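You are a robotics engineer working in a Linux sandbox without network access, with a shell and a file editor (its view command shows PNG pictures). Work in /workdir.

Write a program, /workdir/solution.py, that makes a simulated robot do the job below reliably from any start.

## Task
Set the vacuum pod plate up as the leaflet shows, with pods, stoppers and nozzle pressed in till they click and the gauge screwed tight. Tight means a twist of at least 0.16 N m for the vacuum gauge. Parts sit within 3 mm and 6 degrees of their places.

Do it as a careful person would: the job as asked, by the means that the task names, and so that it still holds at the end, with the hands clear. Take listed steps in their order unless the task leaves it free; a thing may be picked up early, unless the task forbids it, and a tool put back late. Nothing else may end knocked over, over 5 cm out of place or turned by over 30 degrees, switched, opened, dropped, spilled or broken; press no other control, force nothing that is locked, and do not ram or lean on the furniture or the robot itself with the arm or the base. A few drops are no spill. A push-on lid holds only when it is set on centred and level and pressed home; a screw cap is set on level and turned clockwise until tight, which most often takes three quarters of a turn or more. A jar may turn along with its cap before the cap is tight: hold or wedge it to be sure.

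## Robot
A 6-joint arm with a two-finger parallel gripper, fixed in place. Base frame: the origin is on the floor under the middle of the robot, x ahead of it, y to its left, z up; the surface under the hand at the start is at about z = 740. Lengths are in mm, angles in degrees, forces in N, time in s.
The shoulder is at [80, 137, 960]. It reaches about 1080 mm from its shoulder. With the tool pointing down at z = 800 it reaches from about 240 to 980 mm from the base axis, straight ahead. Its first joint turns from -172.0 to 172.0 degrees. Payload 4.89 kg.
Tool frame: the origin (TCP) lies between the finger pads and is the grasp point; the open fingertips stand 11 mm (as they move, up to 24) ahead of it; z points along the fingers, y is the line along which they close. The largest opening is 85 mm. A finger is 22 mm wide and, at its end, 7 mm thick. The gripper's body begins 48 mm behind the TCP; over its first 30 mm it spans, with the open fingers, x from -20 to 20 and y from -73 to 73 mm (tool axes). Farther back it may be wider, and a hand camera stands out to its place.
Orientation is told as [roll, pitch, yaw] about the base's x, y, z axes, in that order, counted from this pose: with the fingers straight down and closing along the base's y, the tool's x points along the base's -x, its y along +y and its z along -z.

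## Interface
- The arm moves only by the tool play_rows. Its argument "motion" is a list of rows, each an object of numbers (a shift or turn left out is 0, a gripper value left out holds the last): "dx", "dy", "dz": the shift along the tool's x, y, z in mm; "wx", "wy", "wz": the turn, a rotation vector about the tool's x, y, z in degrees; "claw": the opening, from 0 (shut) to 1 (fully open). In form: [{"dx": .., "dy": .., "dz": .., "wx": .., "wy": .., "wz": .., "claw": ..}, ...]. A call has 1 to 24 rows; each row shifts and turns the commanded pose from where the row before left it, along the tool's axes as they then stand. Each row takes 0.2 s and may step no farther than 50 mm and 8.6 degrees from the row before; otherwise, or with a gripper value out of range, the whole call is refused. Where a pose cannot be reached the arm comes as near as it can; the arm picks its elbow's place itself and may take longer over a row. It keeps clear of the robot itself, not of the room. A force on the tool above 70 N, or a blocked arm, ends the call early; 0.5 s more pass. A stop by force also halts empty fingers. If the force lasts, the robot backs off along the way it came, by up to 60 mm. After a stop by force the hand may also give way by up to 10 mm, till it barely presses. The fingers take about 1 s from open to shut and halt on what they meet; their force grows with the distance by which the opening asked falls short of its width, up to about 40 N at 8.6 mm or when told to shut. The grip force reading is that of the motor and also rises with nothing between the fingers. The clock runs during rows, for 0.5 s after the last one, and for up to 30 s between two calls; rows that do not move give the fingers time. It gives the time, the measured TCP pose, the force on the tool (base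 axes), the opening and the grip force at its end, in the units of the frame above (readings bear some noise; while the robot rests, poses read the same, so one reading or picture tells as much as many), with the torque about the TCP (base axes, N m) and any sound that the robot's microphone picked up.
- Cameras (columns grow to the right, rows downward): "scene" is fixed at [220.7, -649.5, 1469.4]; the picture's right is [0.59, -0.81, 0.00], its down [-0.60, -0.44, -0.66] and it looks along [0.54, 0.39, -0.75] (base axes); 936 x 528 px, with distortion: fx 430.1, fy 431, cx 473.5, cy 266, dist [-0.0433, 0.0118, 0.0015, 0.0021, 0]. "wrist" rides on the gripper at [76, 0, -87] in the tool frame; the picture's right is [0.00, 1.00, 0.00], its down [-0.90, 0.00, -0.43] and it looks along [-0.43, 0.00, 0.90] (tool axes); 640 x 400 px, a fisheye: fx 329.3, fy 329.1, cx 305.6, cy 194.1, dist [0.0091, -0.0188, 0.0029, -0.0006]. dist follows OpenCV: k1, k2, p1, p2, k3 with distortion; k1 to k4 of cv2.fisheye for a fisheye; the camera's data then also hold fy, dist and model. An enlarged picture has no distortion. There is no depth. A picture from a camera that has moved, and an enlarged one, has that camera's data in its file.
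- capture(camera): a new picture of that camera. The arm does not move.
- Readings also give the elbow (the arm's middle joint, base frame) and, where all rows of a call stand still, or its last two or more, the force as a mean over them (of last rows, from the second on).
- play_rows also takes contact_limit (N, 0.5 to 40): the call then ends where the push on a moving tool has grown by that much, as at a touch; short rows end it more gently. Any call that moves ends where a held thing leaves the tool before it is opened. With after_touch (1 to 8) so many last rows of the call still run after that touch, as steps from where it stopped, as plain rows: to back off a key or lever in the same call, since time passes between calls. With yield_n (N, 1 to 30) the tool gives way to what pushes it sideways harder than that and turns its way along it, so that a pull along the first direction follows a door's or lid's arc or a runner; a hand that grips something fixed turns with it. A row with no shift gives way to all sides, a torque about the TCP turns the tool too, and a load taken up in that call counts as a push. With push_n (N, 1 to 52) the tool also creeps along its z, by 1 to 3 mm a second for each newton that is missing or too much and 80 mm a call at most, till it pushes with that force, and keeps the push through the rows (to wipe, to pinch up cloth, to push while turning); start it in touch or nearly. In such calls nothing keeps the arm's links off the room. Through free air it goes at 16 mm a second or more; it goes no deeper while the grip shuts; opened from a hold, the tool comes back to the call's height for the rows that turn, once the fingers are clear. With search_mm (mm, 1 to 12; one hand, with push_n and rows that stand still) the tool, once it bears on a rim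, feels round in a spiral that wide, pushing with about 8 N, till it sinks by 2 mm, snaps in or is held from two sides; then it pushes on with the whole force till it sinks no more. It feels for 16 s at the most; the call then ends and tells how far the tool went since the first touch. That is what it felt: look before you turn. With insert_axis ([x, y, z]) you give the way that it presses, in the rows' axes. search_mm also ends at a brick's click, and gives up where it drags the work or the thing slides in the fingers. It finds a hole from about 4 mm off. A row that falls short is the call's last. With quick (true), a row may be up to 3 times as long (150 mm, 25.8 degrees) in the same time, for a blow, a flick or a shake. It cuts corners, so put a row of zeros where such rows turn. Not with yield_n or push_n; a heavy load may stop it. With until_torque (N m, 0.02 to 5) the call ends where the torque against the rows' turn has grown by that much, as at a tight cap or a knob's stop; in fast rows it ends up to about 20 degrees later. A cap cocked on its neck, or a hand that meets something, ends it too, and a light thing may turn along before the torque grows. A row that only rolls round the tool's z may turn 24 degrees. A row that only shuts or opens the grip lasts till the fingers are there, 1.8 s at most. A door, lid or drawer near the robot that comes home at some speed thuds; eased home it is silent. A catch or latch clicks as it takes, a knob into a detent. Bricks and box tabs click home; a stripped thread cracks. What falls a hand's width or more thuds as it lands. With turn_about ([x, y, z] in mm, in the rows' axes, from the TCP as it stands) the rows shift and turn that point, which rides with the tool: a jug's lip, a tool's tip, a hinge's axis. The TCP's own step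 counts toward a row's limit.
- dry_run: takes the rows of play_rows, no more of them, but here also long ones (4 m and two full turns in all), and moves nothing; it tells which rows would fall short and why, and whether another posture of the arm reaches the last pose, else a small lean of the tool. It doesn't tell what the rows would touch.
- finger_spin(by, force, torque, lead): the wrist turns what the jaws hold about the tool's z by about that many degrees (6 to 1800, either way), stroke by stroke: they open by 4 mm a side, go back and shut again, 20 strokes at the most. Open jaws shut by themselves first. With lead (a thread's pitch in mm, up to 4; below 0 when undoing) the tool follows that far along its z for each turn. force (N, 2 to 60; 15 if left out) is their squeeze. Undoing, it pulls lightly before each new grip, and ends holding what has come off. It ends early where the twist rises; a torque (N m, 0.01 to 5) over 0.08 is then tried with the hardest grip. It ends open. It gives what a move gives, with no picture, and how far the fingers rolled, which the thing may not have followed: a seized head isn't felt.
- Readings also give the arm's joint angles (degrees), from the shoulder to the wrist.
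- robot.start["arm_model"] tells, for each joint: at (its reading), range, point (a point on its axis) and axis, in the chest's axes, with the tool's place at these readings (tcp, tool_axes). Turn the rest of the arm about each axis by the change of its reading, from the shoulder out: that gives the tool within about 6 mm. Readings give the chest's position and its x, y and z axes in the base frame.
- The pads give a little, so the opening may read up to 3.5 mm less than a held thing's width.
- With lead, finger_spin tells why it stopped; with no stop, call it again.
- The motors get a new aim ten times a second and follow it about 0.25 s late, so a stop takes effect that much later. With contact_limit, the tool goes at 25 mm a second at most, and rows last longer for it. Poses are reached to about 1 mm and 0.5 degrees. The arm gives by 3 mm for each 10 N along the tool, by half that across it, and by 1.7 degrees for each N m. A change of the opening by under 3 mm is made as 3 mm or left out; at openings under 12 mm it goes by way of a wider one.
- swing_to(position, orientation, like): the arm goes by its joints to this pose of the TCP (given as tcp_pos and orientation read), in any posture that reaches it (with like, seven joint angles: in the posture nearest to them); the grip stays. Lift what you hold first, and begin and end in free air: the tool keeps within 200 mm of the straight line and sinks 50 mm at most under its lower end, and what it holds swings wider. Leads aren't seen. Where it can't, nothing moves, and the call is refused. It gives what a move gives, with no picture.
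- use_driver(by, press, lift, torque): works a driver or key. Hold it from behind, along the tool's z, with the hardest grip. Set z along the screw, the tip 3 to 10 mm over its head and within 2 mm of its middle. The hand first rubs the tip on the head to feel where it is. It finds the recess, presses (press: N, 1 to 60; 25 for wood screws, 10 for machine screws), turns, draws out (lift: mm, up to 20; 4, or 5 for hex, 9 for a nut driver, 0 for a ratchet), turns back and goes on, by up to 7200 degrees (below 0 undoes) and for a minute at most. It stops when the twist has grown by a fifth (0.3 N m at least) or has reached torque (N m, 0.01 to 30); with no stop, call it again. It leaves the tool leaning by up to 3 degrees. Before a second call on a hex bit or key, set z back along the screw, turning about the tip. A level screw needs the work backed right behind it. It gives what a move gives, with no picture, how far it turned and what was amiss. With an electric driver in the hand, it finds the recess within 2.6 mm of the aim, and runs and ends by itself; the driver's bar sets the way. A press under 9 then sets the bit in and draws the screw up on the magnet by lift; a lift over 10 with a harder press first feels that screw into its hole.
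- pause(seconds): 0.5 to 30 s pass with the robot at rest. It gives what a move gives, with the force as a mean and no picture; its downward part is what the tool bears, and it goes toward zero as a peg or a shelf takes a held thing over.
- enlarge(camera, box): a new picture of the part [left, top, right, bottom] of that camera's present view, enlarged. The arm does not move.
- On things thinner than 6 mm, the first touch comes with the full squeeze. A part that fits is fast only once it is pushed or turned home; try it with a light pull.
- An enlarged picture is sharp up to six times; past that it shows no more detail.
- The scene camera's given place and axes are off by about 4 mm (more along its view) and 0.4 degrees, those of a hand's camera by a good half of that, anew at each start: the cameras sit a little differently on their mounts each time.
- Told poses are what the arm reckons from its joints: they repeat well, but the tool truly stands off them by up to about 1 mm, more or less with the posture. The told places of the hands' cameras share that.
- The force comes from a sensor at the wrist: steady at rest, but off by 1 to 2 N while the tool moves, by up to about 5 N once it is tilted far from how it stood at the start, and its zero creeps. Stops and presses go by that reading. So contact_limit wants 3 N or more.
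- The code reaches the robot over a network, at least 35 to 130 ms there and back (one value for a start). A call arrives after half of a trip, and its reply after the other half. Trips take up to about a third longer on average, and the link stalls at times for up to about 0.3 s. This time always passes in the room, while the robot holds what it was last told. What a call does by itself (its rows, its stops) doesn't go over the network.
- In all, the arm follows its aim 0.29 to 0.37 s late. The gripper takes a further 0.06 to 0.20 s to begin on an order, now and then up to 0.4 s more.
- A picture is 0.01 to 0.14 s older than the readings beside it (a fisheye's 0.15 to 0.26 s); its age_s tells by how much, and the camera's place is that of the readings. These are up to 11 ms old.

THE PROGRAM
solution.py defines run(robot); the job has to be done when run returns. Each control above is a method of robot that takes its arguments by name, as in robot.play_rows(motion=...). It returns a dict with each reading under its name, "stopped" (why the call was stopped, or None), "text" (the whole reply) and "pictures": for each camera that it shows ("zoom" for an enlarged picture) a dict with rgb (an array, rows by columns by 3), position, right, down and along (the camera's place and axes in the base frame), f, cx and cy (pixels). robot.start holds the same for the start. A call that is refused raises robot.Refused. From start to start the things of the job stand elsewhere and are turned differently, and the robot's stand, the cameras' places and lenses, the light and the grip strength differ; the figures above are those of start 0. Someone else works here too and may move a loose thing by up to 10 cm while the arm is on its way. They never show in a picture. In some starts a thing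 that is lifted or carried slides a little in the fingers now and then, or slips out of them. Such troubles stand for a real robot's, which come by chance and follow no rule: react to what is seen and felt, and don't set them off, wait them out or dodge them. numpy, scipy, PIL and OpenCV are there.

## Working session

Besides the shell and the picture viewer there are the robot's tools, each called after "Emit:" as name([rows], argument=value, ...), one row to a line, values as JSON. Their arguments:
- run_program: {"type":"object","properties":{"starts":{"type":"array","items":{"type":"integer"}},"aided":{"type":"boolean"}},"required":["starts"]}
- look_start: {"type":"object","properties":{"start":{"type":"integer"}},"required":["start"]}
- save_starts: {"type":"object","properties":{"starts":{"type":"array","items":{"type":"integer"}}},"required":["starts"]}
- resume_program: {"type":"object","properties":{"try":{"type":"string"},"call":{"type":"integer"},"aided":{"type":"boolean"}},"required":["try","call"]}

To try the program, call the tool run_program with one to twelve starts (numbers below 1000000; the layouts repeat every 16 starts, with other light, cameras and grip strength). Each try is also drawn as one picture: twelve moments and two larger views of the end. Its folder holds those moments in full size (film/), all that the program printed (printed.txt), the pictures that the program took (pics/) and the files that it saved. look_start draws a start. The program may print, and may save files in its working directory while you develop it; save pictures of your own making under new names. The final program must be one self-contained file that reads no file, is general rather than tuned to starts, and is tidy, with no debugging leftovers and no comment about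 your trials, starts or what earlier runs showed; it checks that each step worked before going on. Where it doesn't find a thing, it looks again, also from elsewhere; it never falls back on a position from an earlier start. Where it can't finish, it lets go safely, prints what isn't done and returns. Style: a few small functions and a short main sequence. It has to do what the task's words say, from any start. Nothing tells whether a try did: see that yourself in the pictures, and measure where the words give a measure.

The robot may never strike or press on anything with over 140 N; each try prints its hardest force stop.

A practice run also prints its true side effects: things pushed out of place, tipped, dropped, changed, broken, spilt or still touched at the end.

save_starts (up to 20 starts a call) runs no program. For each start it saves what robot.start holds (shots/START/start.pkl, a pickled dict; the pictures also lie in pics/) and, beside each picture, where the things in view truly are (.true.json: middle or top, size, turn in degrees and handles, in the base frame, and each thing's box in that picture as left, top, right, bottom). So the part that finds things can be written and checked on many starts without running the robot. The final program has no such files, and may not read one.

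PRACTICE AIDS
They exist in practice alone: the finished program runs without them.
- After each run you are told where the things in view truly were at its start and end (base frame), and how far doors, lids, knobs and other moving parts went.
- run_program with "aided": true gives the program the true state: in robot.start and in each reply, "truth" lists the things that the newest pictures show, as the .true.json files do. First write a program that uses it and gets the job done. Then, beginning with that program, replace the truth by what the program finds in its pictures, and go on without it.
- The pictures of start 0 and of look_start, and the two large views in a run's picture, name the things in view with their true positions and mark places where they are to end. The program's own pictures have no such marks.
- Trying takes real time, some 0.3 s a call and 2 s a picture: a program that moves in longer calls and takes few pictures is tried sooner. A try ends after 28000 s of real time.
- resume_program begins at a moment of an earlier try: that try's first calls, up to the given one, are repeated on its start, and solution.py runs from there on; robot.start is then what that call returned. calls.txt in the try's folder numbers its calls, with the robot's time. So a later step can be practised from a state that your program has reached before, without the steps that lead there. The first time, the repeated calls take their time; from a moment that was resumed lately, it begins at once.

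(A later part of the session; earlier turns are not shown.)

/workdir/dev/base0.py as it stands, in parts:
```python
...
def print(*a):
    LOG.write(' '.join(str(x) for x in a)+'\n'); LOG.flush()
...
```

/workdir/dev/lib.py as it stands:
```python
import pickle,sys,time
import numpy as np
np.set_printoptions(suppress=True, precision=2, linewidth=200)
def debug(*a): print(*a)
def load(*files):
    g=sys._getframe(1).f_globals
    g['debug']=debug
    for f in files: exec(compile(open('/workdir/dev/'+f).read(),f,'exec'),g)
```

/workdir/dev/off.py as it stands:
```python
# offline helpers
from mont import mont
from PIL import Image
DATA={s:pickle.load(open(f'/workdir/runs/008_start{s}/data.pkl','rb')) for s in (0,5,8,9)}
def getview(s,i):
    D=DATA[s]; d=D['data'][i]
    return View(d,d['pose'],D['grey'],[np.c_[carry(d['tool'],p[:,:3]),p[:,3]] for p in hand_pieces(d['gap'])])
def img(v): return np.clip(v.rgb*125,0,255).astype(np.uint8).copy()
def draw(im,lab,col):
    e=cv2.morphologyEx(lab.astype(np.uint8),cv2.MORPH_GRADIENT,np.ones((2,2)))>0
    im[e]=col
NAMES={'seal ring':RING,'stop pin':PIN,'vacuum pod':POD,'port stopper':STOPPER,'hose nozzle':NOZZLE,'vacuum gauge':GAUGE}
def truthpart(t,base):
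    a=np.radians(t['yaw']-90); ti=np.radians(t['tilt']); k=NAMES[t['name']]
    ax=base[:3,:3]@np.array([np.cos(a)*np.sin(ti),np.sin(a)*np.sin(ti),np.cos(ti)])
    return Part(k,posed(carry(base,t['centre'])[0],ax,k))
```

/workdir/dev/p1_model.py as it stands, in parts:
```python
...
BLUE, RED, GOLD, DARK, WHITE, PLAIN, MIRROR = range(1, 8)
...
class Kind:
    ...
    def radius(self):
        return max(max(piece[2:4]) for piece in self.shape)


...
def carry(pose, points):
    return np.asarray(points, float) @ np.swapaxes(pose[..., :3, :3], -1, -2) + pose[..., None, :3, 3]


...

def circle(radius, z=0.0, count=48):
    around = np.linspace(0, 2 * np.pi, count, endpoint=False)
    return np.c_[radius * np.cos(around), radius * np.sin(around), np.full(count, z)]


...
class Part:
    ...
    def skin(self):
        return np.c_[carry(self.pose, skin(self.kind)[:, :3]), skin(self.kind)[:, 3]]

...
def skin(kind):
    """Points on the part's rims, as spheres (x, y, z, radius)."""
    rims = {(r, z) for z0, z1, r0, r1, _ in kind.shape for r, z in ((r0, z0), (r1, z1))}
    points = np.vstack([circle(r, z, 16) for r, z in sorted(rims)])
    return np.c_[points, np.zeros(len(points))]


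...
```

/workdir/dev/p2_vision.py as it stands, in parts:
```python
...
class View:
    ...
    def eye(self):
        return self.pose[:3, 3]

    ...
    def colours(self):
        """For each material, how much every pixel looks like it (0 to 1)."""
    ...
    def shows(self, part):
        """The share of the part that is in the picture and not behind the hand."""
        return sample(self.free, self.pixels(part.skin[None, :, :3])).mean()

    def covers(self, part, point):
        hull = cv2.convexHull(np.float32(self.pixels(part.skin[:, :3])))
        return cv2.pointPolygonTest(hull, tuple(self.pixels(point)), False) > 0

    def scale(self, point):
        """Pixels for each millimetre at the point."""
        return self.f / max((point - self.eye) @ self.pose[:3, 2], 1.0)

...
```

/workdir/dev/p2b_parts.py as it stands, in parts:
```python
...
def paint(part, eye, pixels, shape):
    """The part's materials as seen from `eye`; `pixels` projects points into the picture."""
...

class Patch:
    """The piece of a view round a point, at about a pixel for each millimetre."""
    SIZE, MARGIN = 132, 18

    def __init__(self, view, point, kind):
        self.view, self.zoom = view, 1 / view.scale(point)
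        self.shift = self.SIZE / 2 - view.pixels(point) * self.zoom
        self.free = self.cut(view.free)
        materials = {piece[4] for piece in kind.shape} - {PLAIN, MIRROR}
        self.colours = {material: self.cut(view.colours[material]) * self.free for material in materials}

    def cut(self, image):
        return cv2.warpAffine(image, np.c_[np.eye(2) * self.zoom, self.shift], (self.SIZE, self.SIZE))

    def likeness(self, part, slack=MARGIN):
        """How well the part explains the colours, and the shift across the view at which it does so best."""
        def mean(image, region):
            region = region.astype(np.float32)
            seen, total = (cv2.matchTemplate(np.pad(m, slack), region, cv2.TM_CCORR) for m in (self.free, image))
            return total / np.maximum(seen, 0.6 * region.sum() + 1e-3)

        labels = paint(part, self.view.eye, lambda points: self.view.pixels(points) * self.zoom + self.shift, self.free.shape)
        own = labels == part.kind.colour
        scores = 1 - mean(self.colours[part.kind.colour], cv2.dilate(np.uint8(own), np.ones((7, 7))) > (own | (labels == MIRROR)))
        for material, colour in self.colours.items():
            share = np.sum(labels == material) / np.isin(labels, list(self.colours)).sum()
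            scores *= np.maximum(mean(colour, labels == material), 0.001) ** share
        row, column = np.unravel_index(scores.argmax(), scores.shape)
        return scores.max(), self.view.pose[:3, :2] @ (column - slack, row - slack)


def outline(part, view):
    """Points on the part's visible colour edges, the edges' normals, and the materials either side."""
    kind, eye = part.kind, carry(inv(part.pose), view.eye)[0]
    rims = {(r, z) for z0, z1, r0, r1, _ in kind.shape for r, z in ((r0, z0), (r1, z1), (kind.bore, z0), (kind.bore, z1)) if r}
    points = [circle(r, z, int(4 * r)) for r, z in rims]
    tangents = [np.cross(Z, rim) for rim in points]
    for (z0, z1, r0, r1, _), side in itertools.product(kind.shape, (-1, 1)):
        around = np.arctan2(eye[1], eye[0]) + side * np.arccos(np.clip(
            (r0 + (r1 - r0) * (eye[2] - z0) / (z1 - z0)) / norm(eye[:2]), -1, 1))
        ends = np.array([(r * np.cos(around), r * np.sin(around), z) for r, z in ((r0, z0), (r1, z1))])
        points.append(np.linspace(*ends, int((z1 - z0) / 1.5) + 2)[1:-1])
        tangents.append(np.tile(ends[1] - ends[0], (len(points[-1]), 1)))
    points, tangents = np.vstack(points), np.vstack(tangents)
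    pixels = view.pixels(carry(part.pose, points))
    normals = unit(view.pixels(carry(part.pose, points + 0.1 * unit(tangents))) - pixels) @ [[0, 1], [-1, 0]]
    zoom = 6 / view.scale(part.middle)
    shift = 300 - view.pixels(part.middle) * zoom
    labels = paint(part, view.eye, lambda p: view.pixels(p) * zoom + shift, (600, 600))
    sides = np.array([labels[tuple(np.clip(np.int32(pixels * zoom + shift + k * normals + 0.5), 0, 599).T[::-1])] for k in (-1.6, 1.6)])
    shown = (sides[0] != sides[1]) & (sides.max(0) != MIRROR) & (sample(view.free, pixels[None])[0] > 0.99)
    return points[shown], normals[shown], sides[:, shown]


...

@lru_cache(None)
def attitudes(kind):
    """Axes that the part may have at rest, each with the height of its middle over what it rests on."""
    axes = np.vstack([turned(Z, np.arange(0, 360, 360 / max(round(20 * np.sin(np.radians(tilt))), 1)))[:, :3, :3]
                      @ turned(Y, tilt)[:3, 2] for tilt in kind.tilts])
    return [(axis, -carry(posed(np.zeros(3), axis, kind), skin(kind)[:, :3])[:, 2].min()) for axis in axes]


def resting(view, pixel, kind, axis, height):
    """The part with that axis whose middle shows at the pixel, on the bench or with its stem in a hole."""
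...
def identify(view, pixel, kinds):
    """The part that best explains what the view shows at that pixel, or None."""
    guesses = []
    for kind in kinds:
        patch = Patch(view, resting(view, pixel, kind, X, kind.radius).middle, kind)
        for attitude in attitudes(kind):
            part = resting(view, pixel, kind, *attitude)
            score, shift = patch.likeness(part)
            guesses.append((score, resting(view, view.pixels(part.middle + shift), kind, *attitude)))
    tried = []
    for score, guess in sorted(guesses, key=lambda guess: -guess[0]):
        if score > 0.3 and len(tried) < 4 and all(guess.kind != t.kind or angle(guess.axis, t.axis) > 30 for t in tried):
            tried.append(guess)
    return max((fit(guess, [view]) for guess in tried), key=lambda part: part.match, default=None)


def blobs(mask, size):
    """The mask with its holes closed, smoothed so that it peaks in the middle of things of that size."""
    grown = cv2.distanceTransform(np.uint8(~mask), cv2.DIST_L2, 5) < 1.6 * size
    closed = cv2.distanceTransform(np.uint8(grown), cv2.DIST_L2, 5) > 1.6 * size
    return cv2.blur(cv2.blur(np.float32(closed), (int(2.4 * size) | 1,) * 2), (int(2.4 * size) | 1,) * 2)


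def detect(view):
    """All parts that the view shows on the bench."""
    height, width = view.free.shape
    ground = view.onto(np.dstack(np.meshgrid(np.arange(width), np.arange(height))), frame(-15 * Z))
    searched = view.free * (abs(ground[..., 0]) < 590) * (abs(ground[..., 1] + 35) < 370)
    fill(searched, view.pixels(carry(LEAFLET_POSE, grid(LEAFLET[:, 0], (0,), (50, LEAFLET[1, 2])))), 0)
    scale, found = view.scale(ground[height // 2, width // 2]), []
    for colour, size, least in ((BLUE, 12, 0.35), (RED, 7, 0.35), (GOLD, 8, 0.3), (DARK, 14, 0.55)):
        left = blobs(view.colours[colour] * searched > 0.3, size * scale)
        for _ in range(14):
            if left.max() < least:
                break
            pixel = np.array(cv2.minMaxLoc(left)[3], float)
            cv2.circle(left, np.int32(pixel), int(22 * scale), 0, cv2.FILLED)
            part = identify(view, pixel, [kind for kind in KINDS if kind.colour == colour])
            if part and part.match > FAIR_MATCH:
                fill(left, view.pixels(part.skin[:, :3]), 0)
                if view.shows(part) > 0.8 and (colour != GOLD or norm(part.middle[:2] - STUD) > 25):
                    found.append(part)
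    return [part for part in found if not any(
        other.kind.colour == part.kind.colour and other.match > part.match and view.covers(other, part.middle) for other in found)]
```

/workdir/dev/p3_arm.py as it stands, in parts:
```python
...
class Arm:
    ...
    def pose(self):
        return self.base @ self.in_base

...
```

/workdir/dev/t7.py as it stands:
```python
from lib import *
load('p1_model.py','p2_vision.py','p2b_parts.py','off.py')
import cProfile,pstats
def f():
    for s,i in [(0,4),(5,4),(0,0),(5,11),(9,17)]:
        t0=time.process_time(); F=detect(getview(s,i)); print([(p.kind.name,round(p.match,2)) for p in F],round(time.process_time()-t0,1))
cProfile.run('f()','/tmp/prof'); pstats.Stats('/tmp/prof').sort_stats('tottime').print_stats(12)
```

```bash
cd /workdir/dev; python3 - <<'EOF'
s=open('p2b_parts.py').read()
a=s.index("class Patch:"); b=s.index("def outline(")
s=s[:a]+'''class Patch:
    """The colours round a point of a view, at a pixel for each millimetre."""
    SIZE = 200

    def __init__(self, view, point, kind):
        self.view, self.zoom = view, 1 / view.scale(point)
        self.shift = self.SIZE / 2 - view.pixels(point) * self.zoom
        self.free = self.cut(view.free)
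        materials = {piece[4] for piece in kind.shape} - {PLAIN, MIRROR}
        self.colours = {material: self.cut(view.colours[material]) * self.free for material in materials}

    def cut(self, image):
        return cv2.warpAffine(image, np.c_[np.eye(2) * self.zoom, self.shift], (self.SIZE, self.SIZE))

    def likeness(self, part, slack):
        """How well the part explains the colours, and the shift across the view at which it does so best."""
        def total(image, region):
            window = image[top - slack:bottom + slack, left - slack:right + slack]
            return cv2.matchTemplate(window, region, cv2.TM_CCORR) if window.min() < 0.99 else region.sum()

        def mean(image, region):
            region = np.float32(region)
            return total(image, region) / np.maximum(total(self.free, region), 0.6 * region.sum() + 1e-3)

        def pixels(points):
            return self.view.pixels(points) * self.zoom + self.shift

        corners = pixels(part.skin[:, :3])
        (left, top), (right, bottom) = np.int32(np.clip((corners.min(0) - 4, corners.max(0) + 5), slack, self.SIZE - slack))
        if min(right - left, bottom - top) < 8:
            return 0.0, np.zeros(3)
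        labels = paint(part, self.view.eye, lambda points: pixels(points) - (left, top), (bottom - top, right - left))
        own, areas = labels == part.kind.colour, {material: np.sum(labels == material) for material in self.colours}
        scores = np.ones((2 * slack + 1,) * 2) - mean(
            self.colours[part.kind.colour], cv2.dilate(np.uint8(own), np.ones((7, 7))) > (own | (labels == MIRROR)))
        for material in filter(areas.get, areas):
            scores *= np.maximum(mean(self.colours[material], labels == material), 0.001) ** (areas[material] / sum(areas.values()))
        row, column = np.unravel_index(scores.argmax(), scores.shape)
        return scores.max(), self.view.pose[:3, :2] @ (column - slack, row - slack)


'''+s[b:]
s=s.replace("patch.likeness(part)","patch.likeness(part, 16)")
s=s.replace('''            guesses.append((score, resting(view, view.pixels(part.middle + shift), kind, *attitude)))''','''            if score > 0.4:
                guesses.append((score, resting(view, view.pixels(part.middle + shift), kind, *attitude)))''')
s=s.replace("for score, guess in sorted(guesses","for _, guess in sorted(guesses").replace("if score > 0.3 and len(tried) < 4","if len(tried) < 4")
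a=s.index("def blobs("); b=s.index("def detect(")
s=s[:a]+'''def blobs(view, colour, scale):
    """Where the view has that colour, with holes filled; white discs of a dial's size count as dark."""
    mask = np.uint8(view.colours[colour] * view.free > 0.4)
    if colour == DARK:
        _, labels, stats, _ = cv2.connectedComponentsWithStats(np.uint8(view.colours[WHITE] > 0.9), connectivity=4)
        mask |= abs(np.log(stats[labels, cv2.CC_STAT_AREA] / (1200 * scale ** 2))) < 0.8
    for border in cv2.findContours(mask, cv2.RETR_LIST, cv2.CHAIN_APPROX_SIMPLE)[0]:
        if cv2.contourArea(border) < 2500 * scale ** 2:
            cv2.fillPoly(mask, [border], 1)
    return mask


'''+s[b:]
s=s.replace("        left = blobs(view.colours[colour] * searched > 0.3, size * scale)\n","""        span = (int(2.4 * size * scale) | 1,) * 2
        left = cv2.blur(cv2.blur(np.float32(blobs(view, colour, scale) * searched), span), span)
""")
open('p2b_parts.py','w').write(s)
s=open('p1_model.py').read()
s=s.replace("def circle(radius","@lru_cache(None)\ndef circle(radius")
s=s.replace('''        return np.c_[carry(self.pose, skin(self.kind)[:, :3]), skin(self.kind)[:, 3]]''','''        return carry(self.pose, skin(self.kind))''')
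s=s.replace('''    """Points on the part's rims, as spheres (x, y, z, radius)."""
    rims = {(r, z) for z0, z1, r0, r1, _ in kind.shape for r, z in ((r0, z0), (r1, z1))}
    points = np.vstack([circle(r, z, 16) for r, z in sorted(rims)])
    return np.c_[points, np.zeros(len(points))]''','''    """Points on the part's rims."""
    return np.vstack([circle(r, z, 16) for r, z in kind.rims])''')
s=s.replace('''        return max(max(piece[2:4]) for piece in self.shape)
''','''        return max(self.rims)[0]

    @cached_property
    def rims(self):
        ends = {(r, z) for z0, z1, r0, r1, _ in self.shape for r, z in ((r0, z0), (r1, z1))}
        return sorted(ends | {(self.bore, z) for _, z in ends if self.bore})
''')
open('p1_model.py','w').write(s)
for f in ('p2b_parts.py','p2_vision.py'):
    s=open(f).read()
    s=s.replace("part.skin[:, :3]","part.skin").replace("part.skin[None, :, :3]","part.skin[None]").replace("skin(kind)[:, :3]","skin(kind)")
    s=s.replace('''    rims = {(r, z) for z0, z1, r0, r1, _ in kind.shape for r, z in ((r0, z0), (r1, z1), (kind.bore, z0), (kind.bore, z1)) if r}
    points = [circle(r, z, int(4 * r)) for r, z in rims]''','''    points = [circle(r, z, int(4 * r)) for r, z in kind.rims]''')
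    open(f,'w').write(s)
EOF
python3 t7.py | cut -c1-170
```

```text
[('stopper', 0.75), ('stopper', 0.78), ('nozzle', 0.83), ('gauge', 0.72), ('ring', 0.69)] 1.2
[('stopper', 0.89), ('ring', 0.7), ('ring', 0.82), ('gauge', 0.73)] 1.0
[('pod', 0.86), ('pod', 0.91), ('pod', 0.91), ('pin', 0.8), ('pin', 0.81), ('pin', 0.81), ('ring', 0.57), ('ring', 0.56)] 4.2
[('stopper', 0.78), ('nozzle', 0.84), ('gauge', 0.84), ('ring', 0.71), ('ring', 0.67), ('ring', 0.74)] 1.1
[('ring', 0.8)] 0.8
Sun Dec 27 16:51:09 2026    /tmp/prof

         4269767 function calls (4260511 primitive calls) in 8.221 seconds

   Ordered by: internal time
   List reduced from 256 to 12 due to restriction <12>

   ncalls  tottime  percall  cumtime  percall filename:lineno(function)
     8225    3.496    0.000    3.496    0.000 {matchTemplate}
    26942    0.281    0.000    0.281    0.000 p2_vision.py:72(pixels)
    83710    0.251    0.000    0.251    0.000 {method 'reduce' of 'numpy.ufunc' objects}
      768    0.206    0.000    1.217    0.002 p2b_parts.py:64(outline)
    12120    0.204    0.000    0.334    0.000 p2_vision.py:76(onto)
    41355    0.187    0.000    0.245    0.000 p1_model.py:129(carry)
    17770    0.182    0.000    0.377    0.000 p1_model.py:105(frame)
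     4955    0.122    0.000    0.122    0.000 {remap}
     2208    0.116    0.000    4.476    0.002 p2b_parts.py:37(likeness)
```

```bash
cd /workdir; ls runs; cat dev/e4.py dev/e5.py | head -90; for d in runs/006* runs/007*; do echo $d; ls $d; cut -c1-420 $d/log.txt 2>/dev/null | tail -30; done; python3 - <<'EOF'
import pickle
s=pickle.load(open('/workdir/shots/0/start.pkl','rb')); print(s.keys())
EOF
```

```text
002_start0
003_start0
004_start0
005_start0
006_start1
007_start1
008_start0
008_start5
008_start8
008_start9
def run(robot):
    a=Arm(robot); D=down(0)
    def pick(P,z,op,cl=0,R=D):
        a.go([a.p[0],a.p[1],900]); a.go([P[0],P[1],900],R,claw=op/85); a.go([P[0],P[1],z],R); a.play([{'claw':cl/85}]); a.brief('grip'); a.go([P[0],P[1],900],R); a.brief('lifted')
    a.go([620,-100,900],D,claw=0); a.go([620,-100,810],D); a.brief('above')
    a.go([620,-100,790],D,contact_limit=5); a.brief('touch')
    a.play([{'dz':0},{'dz':0},{'dz':0}]); a.brief('zero')
    a.play([{'dz':2},{'dz':0},{'dz':0}]); a.brief('+2')
    a.play([{'dz':2},{'dz':0},{'dz':0}]); a.brief('+2')
    a.play([{'dz':0},{'dz':0},{'dz':0}]); a.brief('zero')
    a.play([{'dz':-2},{'dz':0},{'dz':0}]); a.brief('-2')
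    a.go([620,-100,850],D); a.brief('up')
    pick([469,-453],781-16+tip(47),75); inhand(a,'gauge',10); tr(a,'gauge')
    a.go([560,-188,900],D); a.go([560,-188,835],D); inhand(a,'gauge over')
    a.go([560,-188,795],D,contact_limit=4); a.brief('gauge touch'); tr(a,'gauge')
    a.play([{'dz':0}]*3,push_n=8,search_mm=3); a.brief('search'); tr(a,'gauge')
    for i in range(3):
        a.take(robot.finger_spin(by=720,force=30,torque=0.25,lead=1.0)); a.brief('spin'); tr(a,'gauge')
    a.play([{'claw':1}]); a.go([560,-188,900],a.R); a.go([560,-188,900],D); keep(a,zoom(a,[560,-188,800],50),'gauge done')
    pick([564,-423],779-9+tip(20),45); inhand(a,'stopper',25,30); tr(a,'stopper')
    a.go([560,-125,900],D); a.go([560,-125,830],D)
    a.go([560,-125,795],D,contact_limit=4); a.brief('stopper touch'); tr(a,'stopper')
    for f in (8,15,25,35):
        a.play([{'dz':0}]*5,push_n=f); a.brief('push %d'%f)
    tr(a,'stopper')
    a.play([{'claw':0.5}]); a.go([560,-125,900],D)
    pick([725,200],809-7-8+tip(52)-8,75); inhand(a,'pod',20,45); tr(a,'pod')
    a.go([645,-45,900],D); a.go([645,-45,850],D)
    a.go([645,-45,800],D,contact_limit=4); a.brief('pod touch'); tr(a,'vacuum pod')
    a.play([{'dz':0}]*3,push_n=30,search_mm=3); a.brief('search'); tr(a,'vacuum pod')
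    a.play([{'claw':0.9}]); a.go([645,-45,900],D)
    pick([505,-385],750+tip(50),70,50); inhand(a,'ring',15,45); tr(a,'ring')
    a.go([645,-45,900],D); a.go([645,-45,850],D); inhand(a,'ring over',15,45)
    a.go([645,-45,825],D,contact_limit=4); a.brief('ring touch'); tr(a,'ring')
    a.play([{'claw':0.8}]); a.go([645,-45,900],D); tr(a,'ring'); keep(a,zoom(a,[645,-45,815],50),'ring done')
    pick([565,180],825-25+tip(16),40); inhand(a,'pin',35,45); tr(a,'pin')
    a.go([710,-45,920],D); a.go([710,-45,870],D)
    a.go([710,-45,825],D,contact_limit=4); a.brief('pin touch'); tr(a,'pin')
    a.play([{'dz':0}]*3,push_n=15,search_mm=3); a.brief('search'); tr(a,'pin')
    a.play([{'claw':0.5}]); a.go([710,-45,920],D); tr(a,'pin')
def inhand(a,name,dz=20,rad=45): keep(a,a.r.enlarge(camera='wrist',box=[190,130,420,360])['pictures']['zoom'],name)
def run(robot):
    a=Arm(robot); D=down(0)
    a.go([505,-385,900],D,claw=70/85); a.go([505,-385,750+tip(50)],D)
    for g in (49,46,43,38,30,0):
        a.play([{'claw':g/85}]); a.play([{'dz':0}]*2); a.brief('g%d'%g); inhand(a,'r')
    a.play([{'claw':70/85}]); a.play([{'claw':46/85}]); a.brief('46')
    a.go([505,-385,900],D); a.brief('lifted'); tr(a,'ring'); inhand(a,'r')
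    a.go([645,-45,900],D); a.go([645,-45,860],D); inhand(a,'ring over'); tr(a,'ring')
    a.go([645,-45,825],D,contact_limit=4); a.brief('ring touch'); tr(a,'ring');inhand(a,'ring over')
    a.play([{'claw':0.8}]); a.go([645,-45,900],D); tr(a,'ring'); inhand(a,'ring done')
runs/006_start1
calls.txt
film
film.png
log.txt
pics
pics.pkl
printed.txt
solution.py
lifted 147.7 [564.0, -422.9, 899.8] [0.1, 0.0, 0.0] F [0.1, -0.2, -0.6] T [0.03, 0.02, -0.02] gap 19.7 43.9  
   truth port stopper [563.0, -423.0, 869.0] 111.0 0
stopper touch 153.1 [560.4, -124.7, 810.8] [0.0, 0.0, 0.0] F [0.4, 0.3, 0.9] T [0.03, -0.01, -0.01] gap 19.7 43.6 stopped in row 1: the force on the tool changed by as much as was asked; the commanded pose now lies on the row's line, as far along as the tool got {'stopped in row 1': "the force on the tool changed by as much as was asked; the commanded pose now lies on the row's line, as far along as the tool got"}
   truth port stopper [560.0, -125.0, 780.0] 111.0 1
push 8 155.0 [560.6, -124.8, 810.6] [0.0, 0.0, 0.0] F [-1.0, 0.7, 7.7] T [0.09, 0.03, -0.01] gap 19.7 43.4  {'mean force': [-0.96, 0.71, 7.02]}
push 15 156.7 [560.7, -124.8, 810.5] [0.0, 0.0, 0.0] F [-2.5, 1.5, 15.1] T [0.12, 0.12, 0.0] gap 19.7 43.7  {'mean force': [-2.32, 1.47, 13.89]}
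push 25 158.4 [560.7, -124.6, 809.5] [0.0, 0.0, -0.1] F [-5.2, 3.2, 23.5] T [0.14, 0.18, -0.02] gap 19.7 43.5  {'mean force': [-4.38, 3.23, 22.14], 'heard': 'snap'}
push 35 160.2 [560.8, -124.6, 807.0] [0.0, -0.2, -0.1] F [-4.5, 5.2, 32.1] T [0.24, 0.1, -0.03] gap 20.0 44.1  {'mean force': [-4.29, 5.3, 30.57]}
   truth port stopper [560.0, -125.0, 779.0] 111.0 0
grip 171.1 [725.1, 199.6, 806.8] [0.0, -0.3, -0.1] F [-0.3, -0.2, -0.3] T [0.02, -0.04, 0.0] gap 51.6 43.4  {'mean force': [-0.36, -0.16, -0.24]}
lifted 172.4 [724.8, 199.8, 900.3] [0.0, 0.2, -0.1] F [0.0, 0.2, -1.3] T [-0.03, 0.0, -0.02] gap 51.6 43.1  
   truth vacuum pod [725.0, 200.0, 875.0] -90.0 1
pod touch 177.7 [645.0, -45.0, 830.8] [0.0, -0.3, -0.1] F [-0.1, 0.5, -1.7] T [0.08, -0.03, -0.02] gap 51.6 42.9 stopped in row 2: the force on the tool changed by as much as was asked; the commanded pose now lies on the row's line, as far along as the tool got {'stopped in row 2': "the force on the tool changed by as much as was asked; the commanded pose now lies on the row's line, as far along as the tool got"}
   truth vacuum pod [645.0, -45.0, 805.0] -90.0 0
search 187.6 [644.6, -44.3, 817.7] [-1.0, -1.1, 0.6] F [0.6, -0.2, 0.8] T [0.13, -0.1, -0.02] gap 51.6 43.7 stopped in row 3: it sank and bears again, or is held from two sides; the commanded pose is now the measured one {'mean force': [0.06, 1.06, 6.48], 'the tool went since the first touch': [-0.7, 0.5, -1.5], 'heard': 'snap', 'stopped in row 3': 'it sank and bears again, or is held from two sides; the commanded po
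   truth vacuum pod [645.0, -45.0, 793.0] -89.0 0
grip 197.3 [505.5, -384.8, 771.2] [-0.1, 0.2, 0.1] F [0.4, -0.1, 0.3] T [-0.04, 0.1, 0.01] gap 50.5 0.9  {'mean force': [0.56, -0.15, 0.01]}
lifted 198.8 [504.5, -385.1, 900.5] [0.1, -0.1, -0.3] F [-0.1, -0.7, -0.4] T [0.1, 0.0, -0.01] gap 50.5 0.4  
   truth seal ring [504.0, -385.0, 877.0] -90.0 0
ring touch 204.7 [645.1, -45.2, 834.5] [0.1, 0.1, 0.1] F [-0.4, -0.3, 1.0] T [0.06, -0.04, 0.02] gap 50.0 0.4 stopped in row 1: the force on the tool changed by as much as was asked; the commanded pose now lies on the row's line, as far along as the tool got {'stopped in row 1': "the force on the tool changed by as much as was asked; the commanded pose now lies on the row's line, as far along as the tool got"}
   truth seal ring [590.0, -300.0, 754.0] -90.0 0
   truth seal ring [590.0, -300.0, 754.0] -90.0 0
grip 213.1 [565.2, 179.9, 825.3] [0.0, 0.1, 0.1] F [-0.1, 0.3, 0.6] T [-0.06, -0.01, 0.0] gap 15.9 44.0  {'mean force': [-0.23, 0.23, 0.55]}
lifted 214.2 [564.9, 180.5, 899.8] [0.0, 0.1, 0.1] F [0.4, 0.3, -1.2] T [-0.04, 0.06, -0.02] gap 15.9 44.3  
   truth stop pin [565.0, 181.0, 863.0] -90.0 0
pin touch 220.1 [710.2, -44.7, 836.7] [-0.2, -0.1, -0.4] F [-0.1, 0.7, 1.3] T [0.0, 0.06, -0.01] gap 15.9 43.7 stopped in row 2: the force on the tool changed by as much as was asked; the commanded pose now lies on the row's line, as far along as the tool got {'stopped in row 2': "the force on the tool changed by as much as was asked; the commanded pose now lies on the row's line, as far along as the tool got"}
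   truth stop pin [710.0, -45.0, 800.0] -90.0 0
search 237.5 [712.4, -44.5, 836.1] [-0.1, 0.2, -0.7] F [-5.4, 0.4, 8.5] T [0.07, 0.27, 0.0] gap 15.9 44.6  {'mean force': [-1.56, 0.67, 7.65], 'the tool went since the first touch': [2.3, 0.4, -0.3]}
   truth stop pin [712.0, -44.0, 800.0] -85.0 3
   truth stop pin [710.0, -45.0, 799.0] -85.0 0
runs/007_start1
calls.txt
film
film.png
log.txt
pics
pics.pkl
printed.txt
solution.py
g49 210.1 [504.5, -385.1, 771.5] [-0.1, -0.2, -0.4] F [0.2, -0.1, 0.3] T [0.05, 0.05, 0.0] gap 49.1 1.0  {'mean force': [0.28, -0.18, 0.37]}
g46 212.4 [504.5, -384.9, 771.9] [-0.1, -0.2, -0.4] F [1.0, 0.2, 0.9] T [0.12, 0.12, -0.01] gap 45.9 2.5  {'mean force': [0.77, 0.41, 0.89]}
g43 215.1 [504.4, -384.9, 772.0] [-0.1, -0.2, -0.4] F [0.5, -0.6, -0.3] T [0.08, 0.11, -0.01] gap 44.0 2.7  {'mean force': [0.49, -0.54, -0.26]}
g38 217.4 [504.6, -385.0, 773.1] [-0.1, -0.2, -0.4] F [0.0, 0.2, 2.1] T [0.05, 0.08, -0.02] gap 38.9 6.9  {'mean force': [-0.05, 0.16, 2.07]}
g30 220.4 [504.8, -385.1, 772.9] [0.2, -0.1, -0.3] F [-1.4, 1.1, 2.4] T [0.14, 0.11, 0.02] gap 33.2 15.1  {'mean force': [-1.46, 1.37, 2.43]}
g0 223.0 [505.0, -385.1, 773.2] [-0.5, 0.1, -0.3] F [0.4, 1.0, 4.5] T [-0.05, 0.12, -0.03] gap 28.1 41.0  {'mean force': [0.45, 1.01, 4.53]}
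46 226.8 [504.9, -384.9, 774.0] [-0.3, 0.2, -0.3] F [0.4, -1.0, 1.3] T [0.1, 0.06, -0.02] gap 47.2 1.9  {'mean force': [0.5, -0.45, 0.5]}
lifted 228.3 [504.4, -385.4, 897.4] [0.1, -0.1, -0.3] F [-0.1, 0.0, -0.4] T [0.0, -0.01, -0.03] gap 47.2 1.2  
   truth seal ring [504.0, -385.0, 878.0] -90.0 1
   truth seal ring [645.0, -45.0, 840.0] -90.0 1
ring touch 234.4 [645.4, -44.9, 840.7] [0.3, -0.1, 0.2] F [0.1, -0.2, -0.6] T [0.02, 0.02, -0.01] gap 45.1 1.9 stopped in row 1: the force on the tool changed by 
   truth seal ring [645.0, -45.0, 829.0] -89.0 0
   truth seal ring [645.0, -45.0, 819.0] -89.0 0
dict_keys(['stopped', 'text', 'time_s', 'tcp_pos', 'orientation', 'contact_force', 'wrist_torque', 'finger_gap', 'grip_force', 'joint angles', 'elbow', 'chest position', 'chest axes', 'pictures', 'arm_model'])
```

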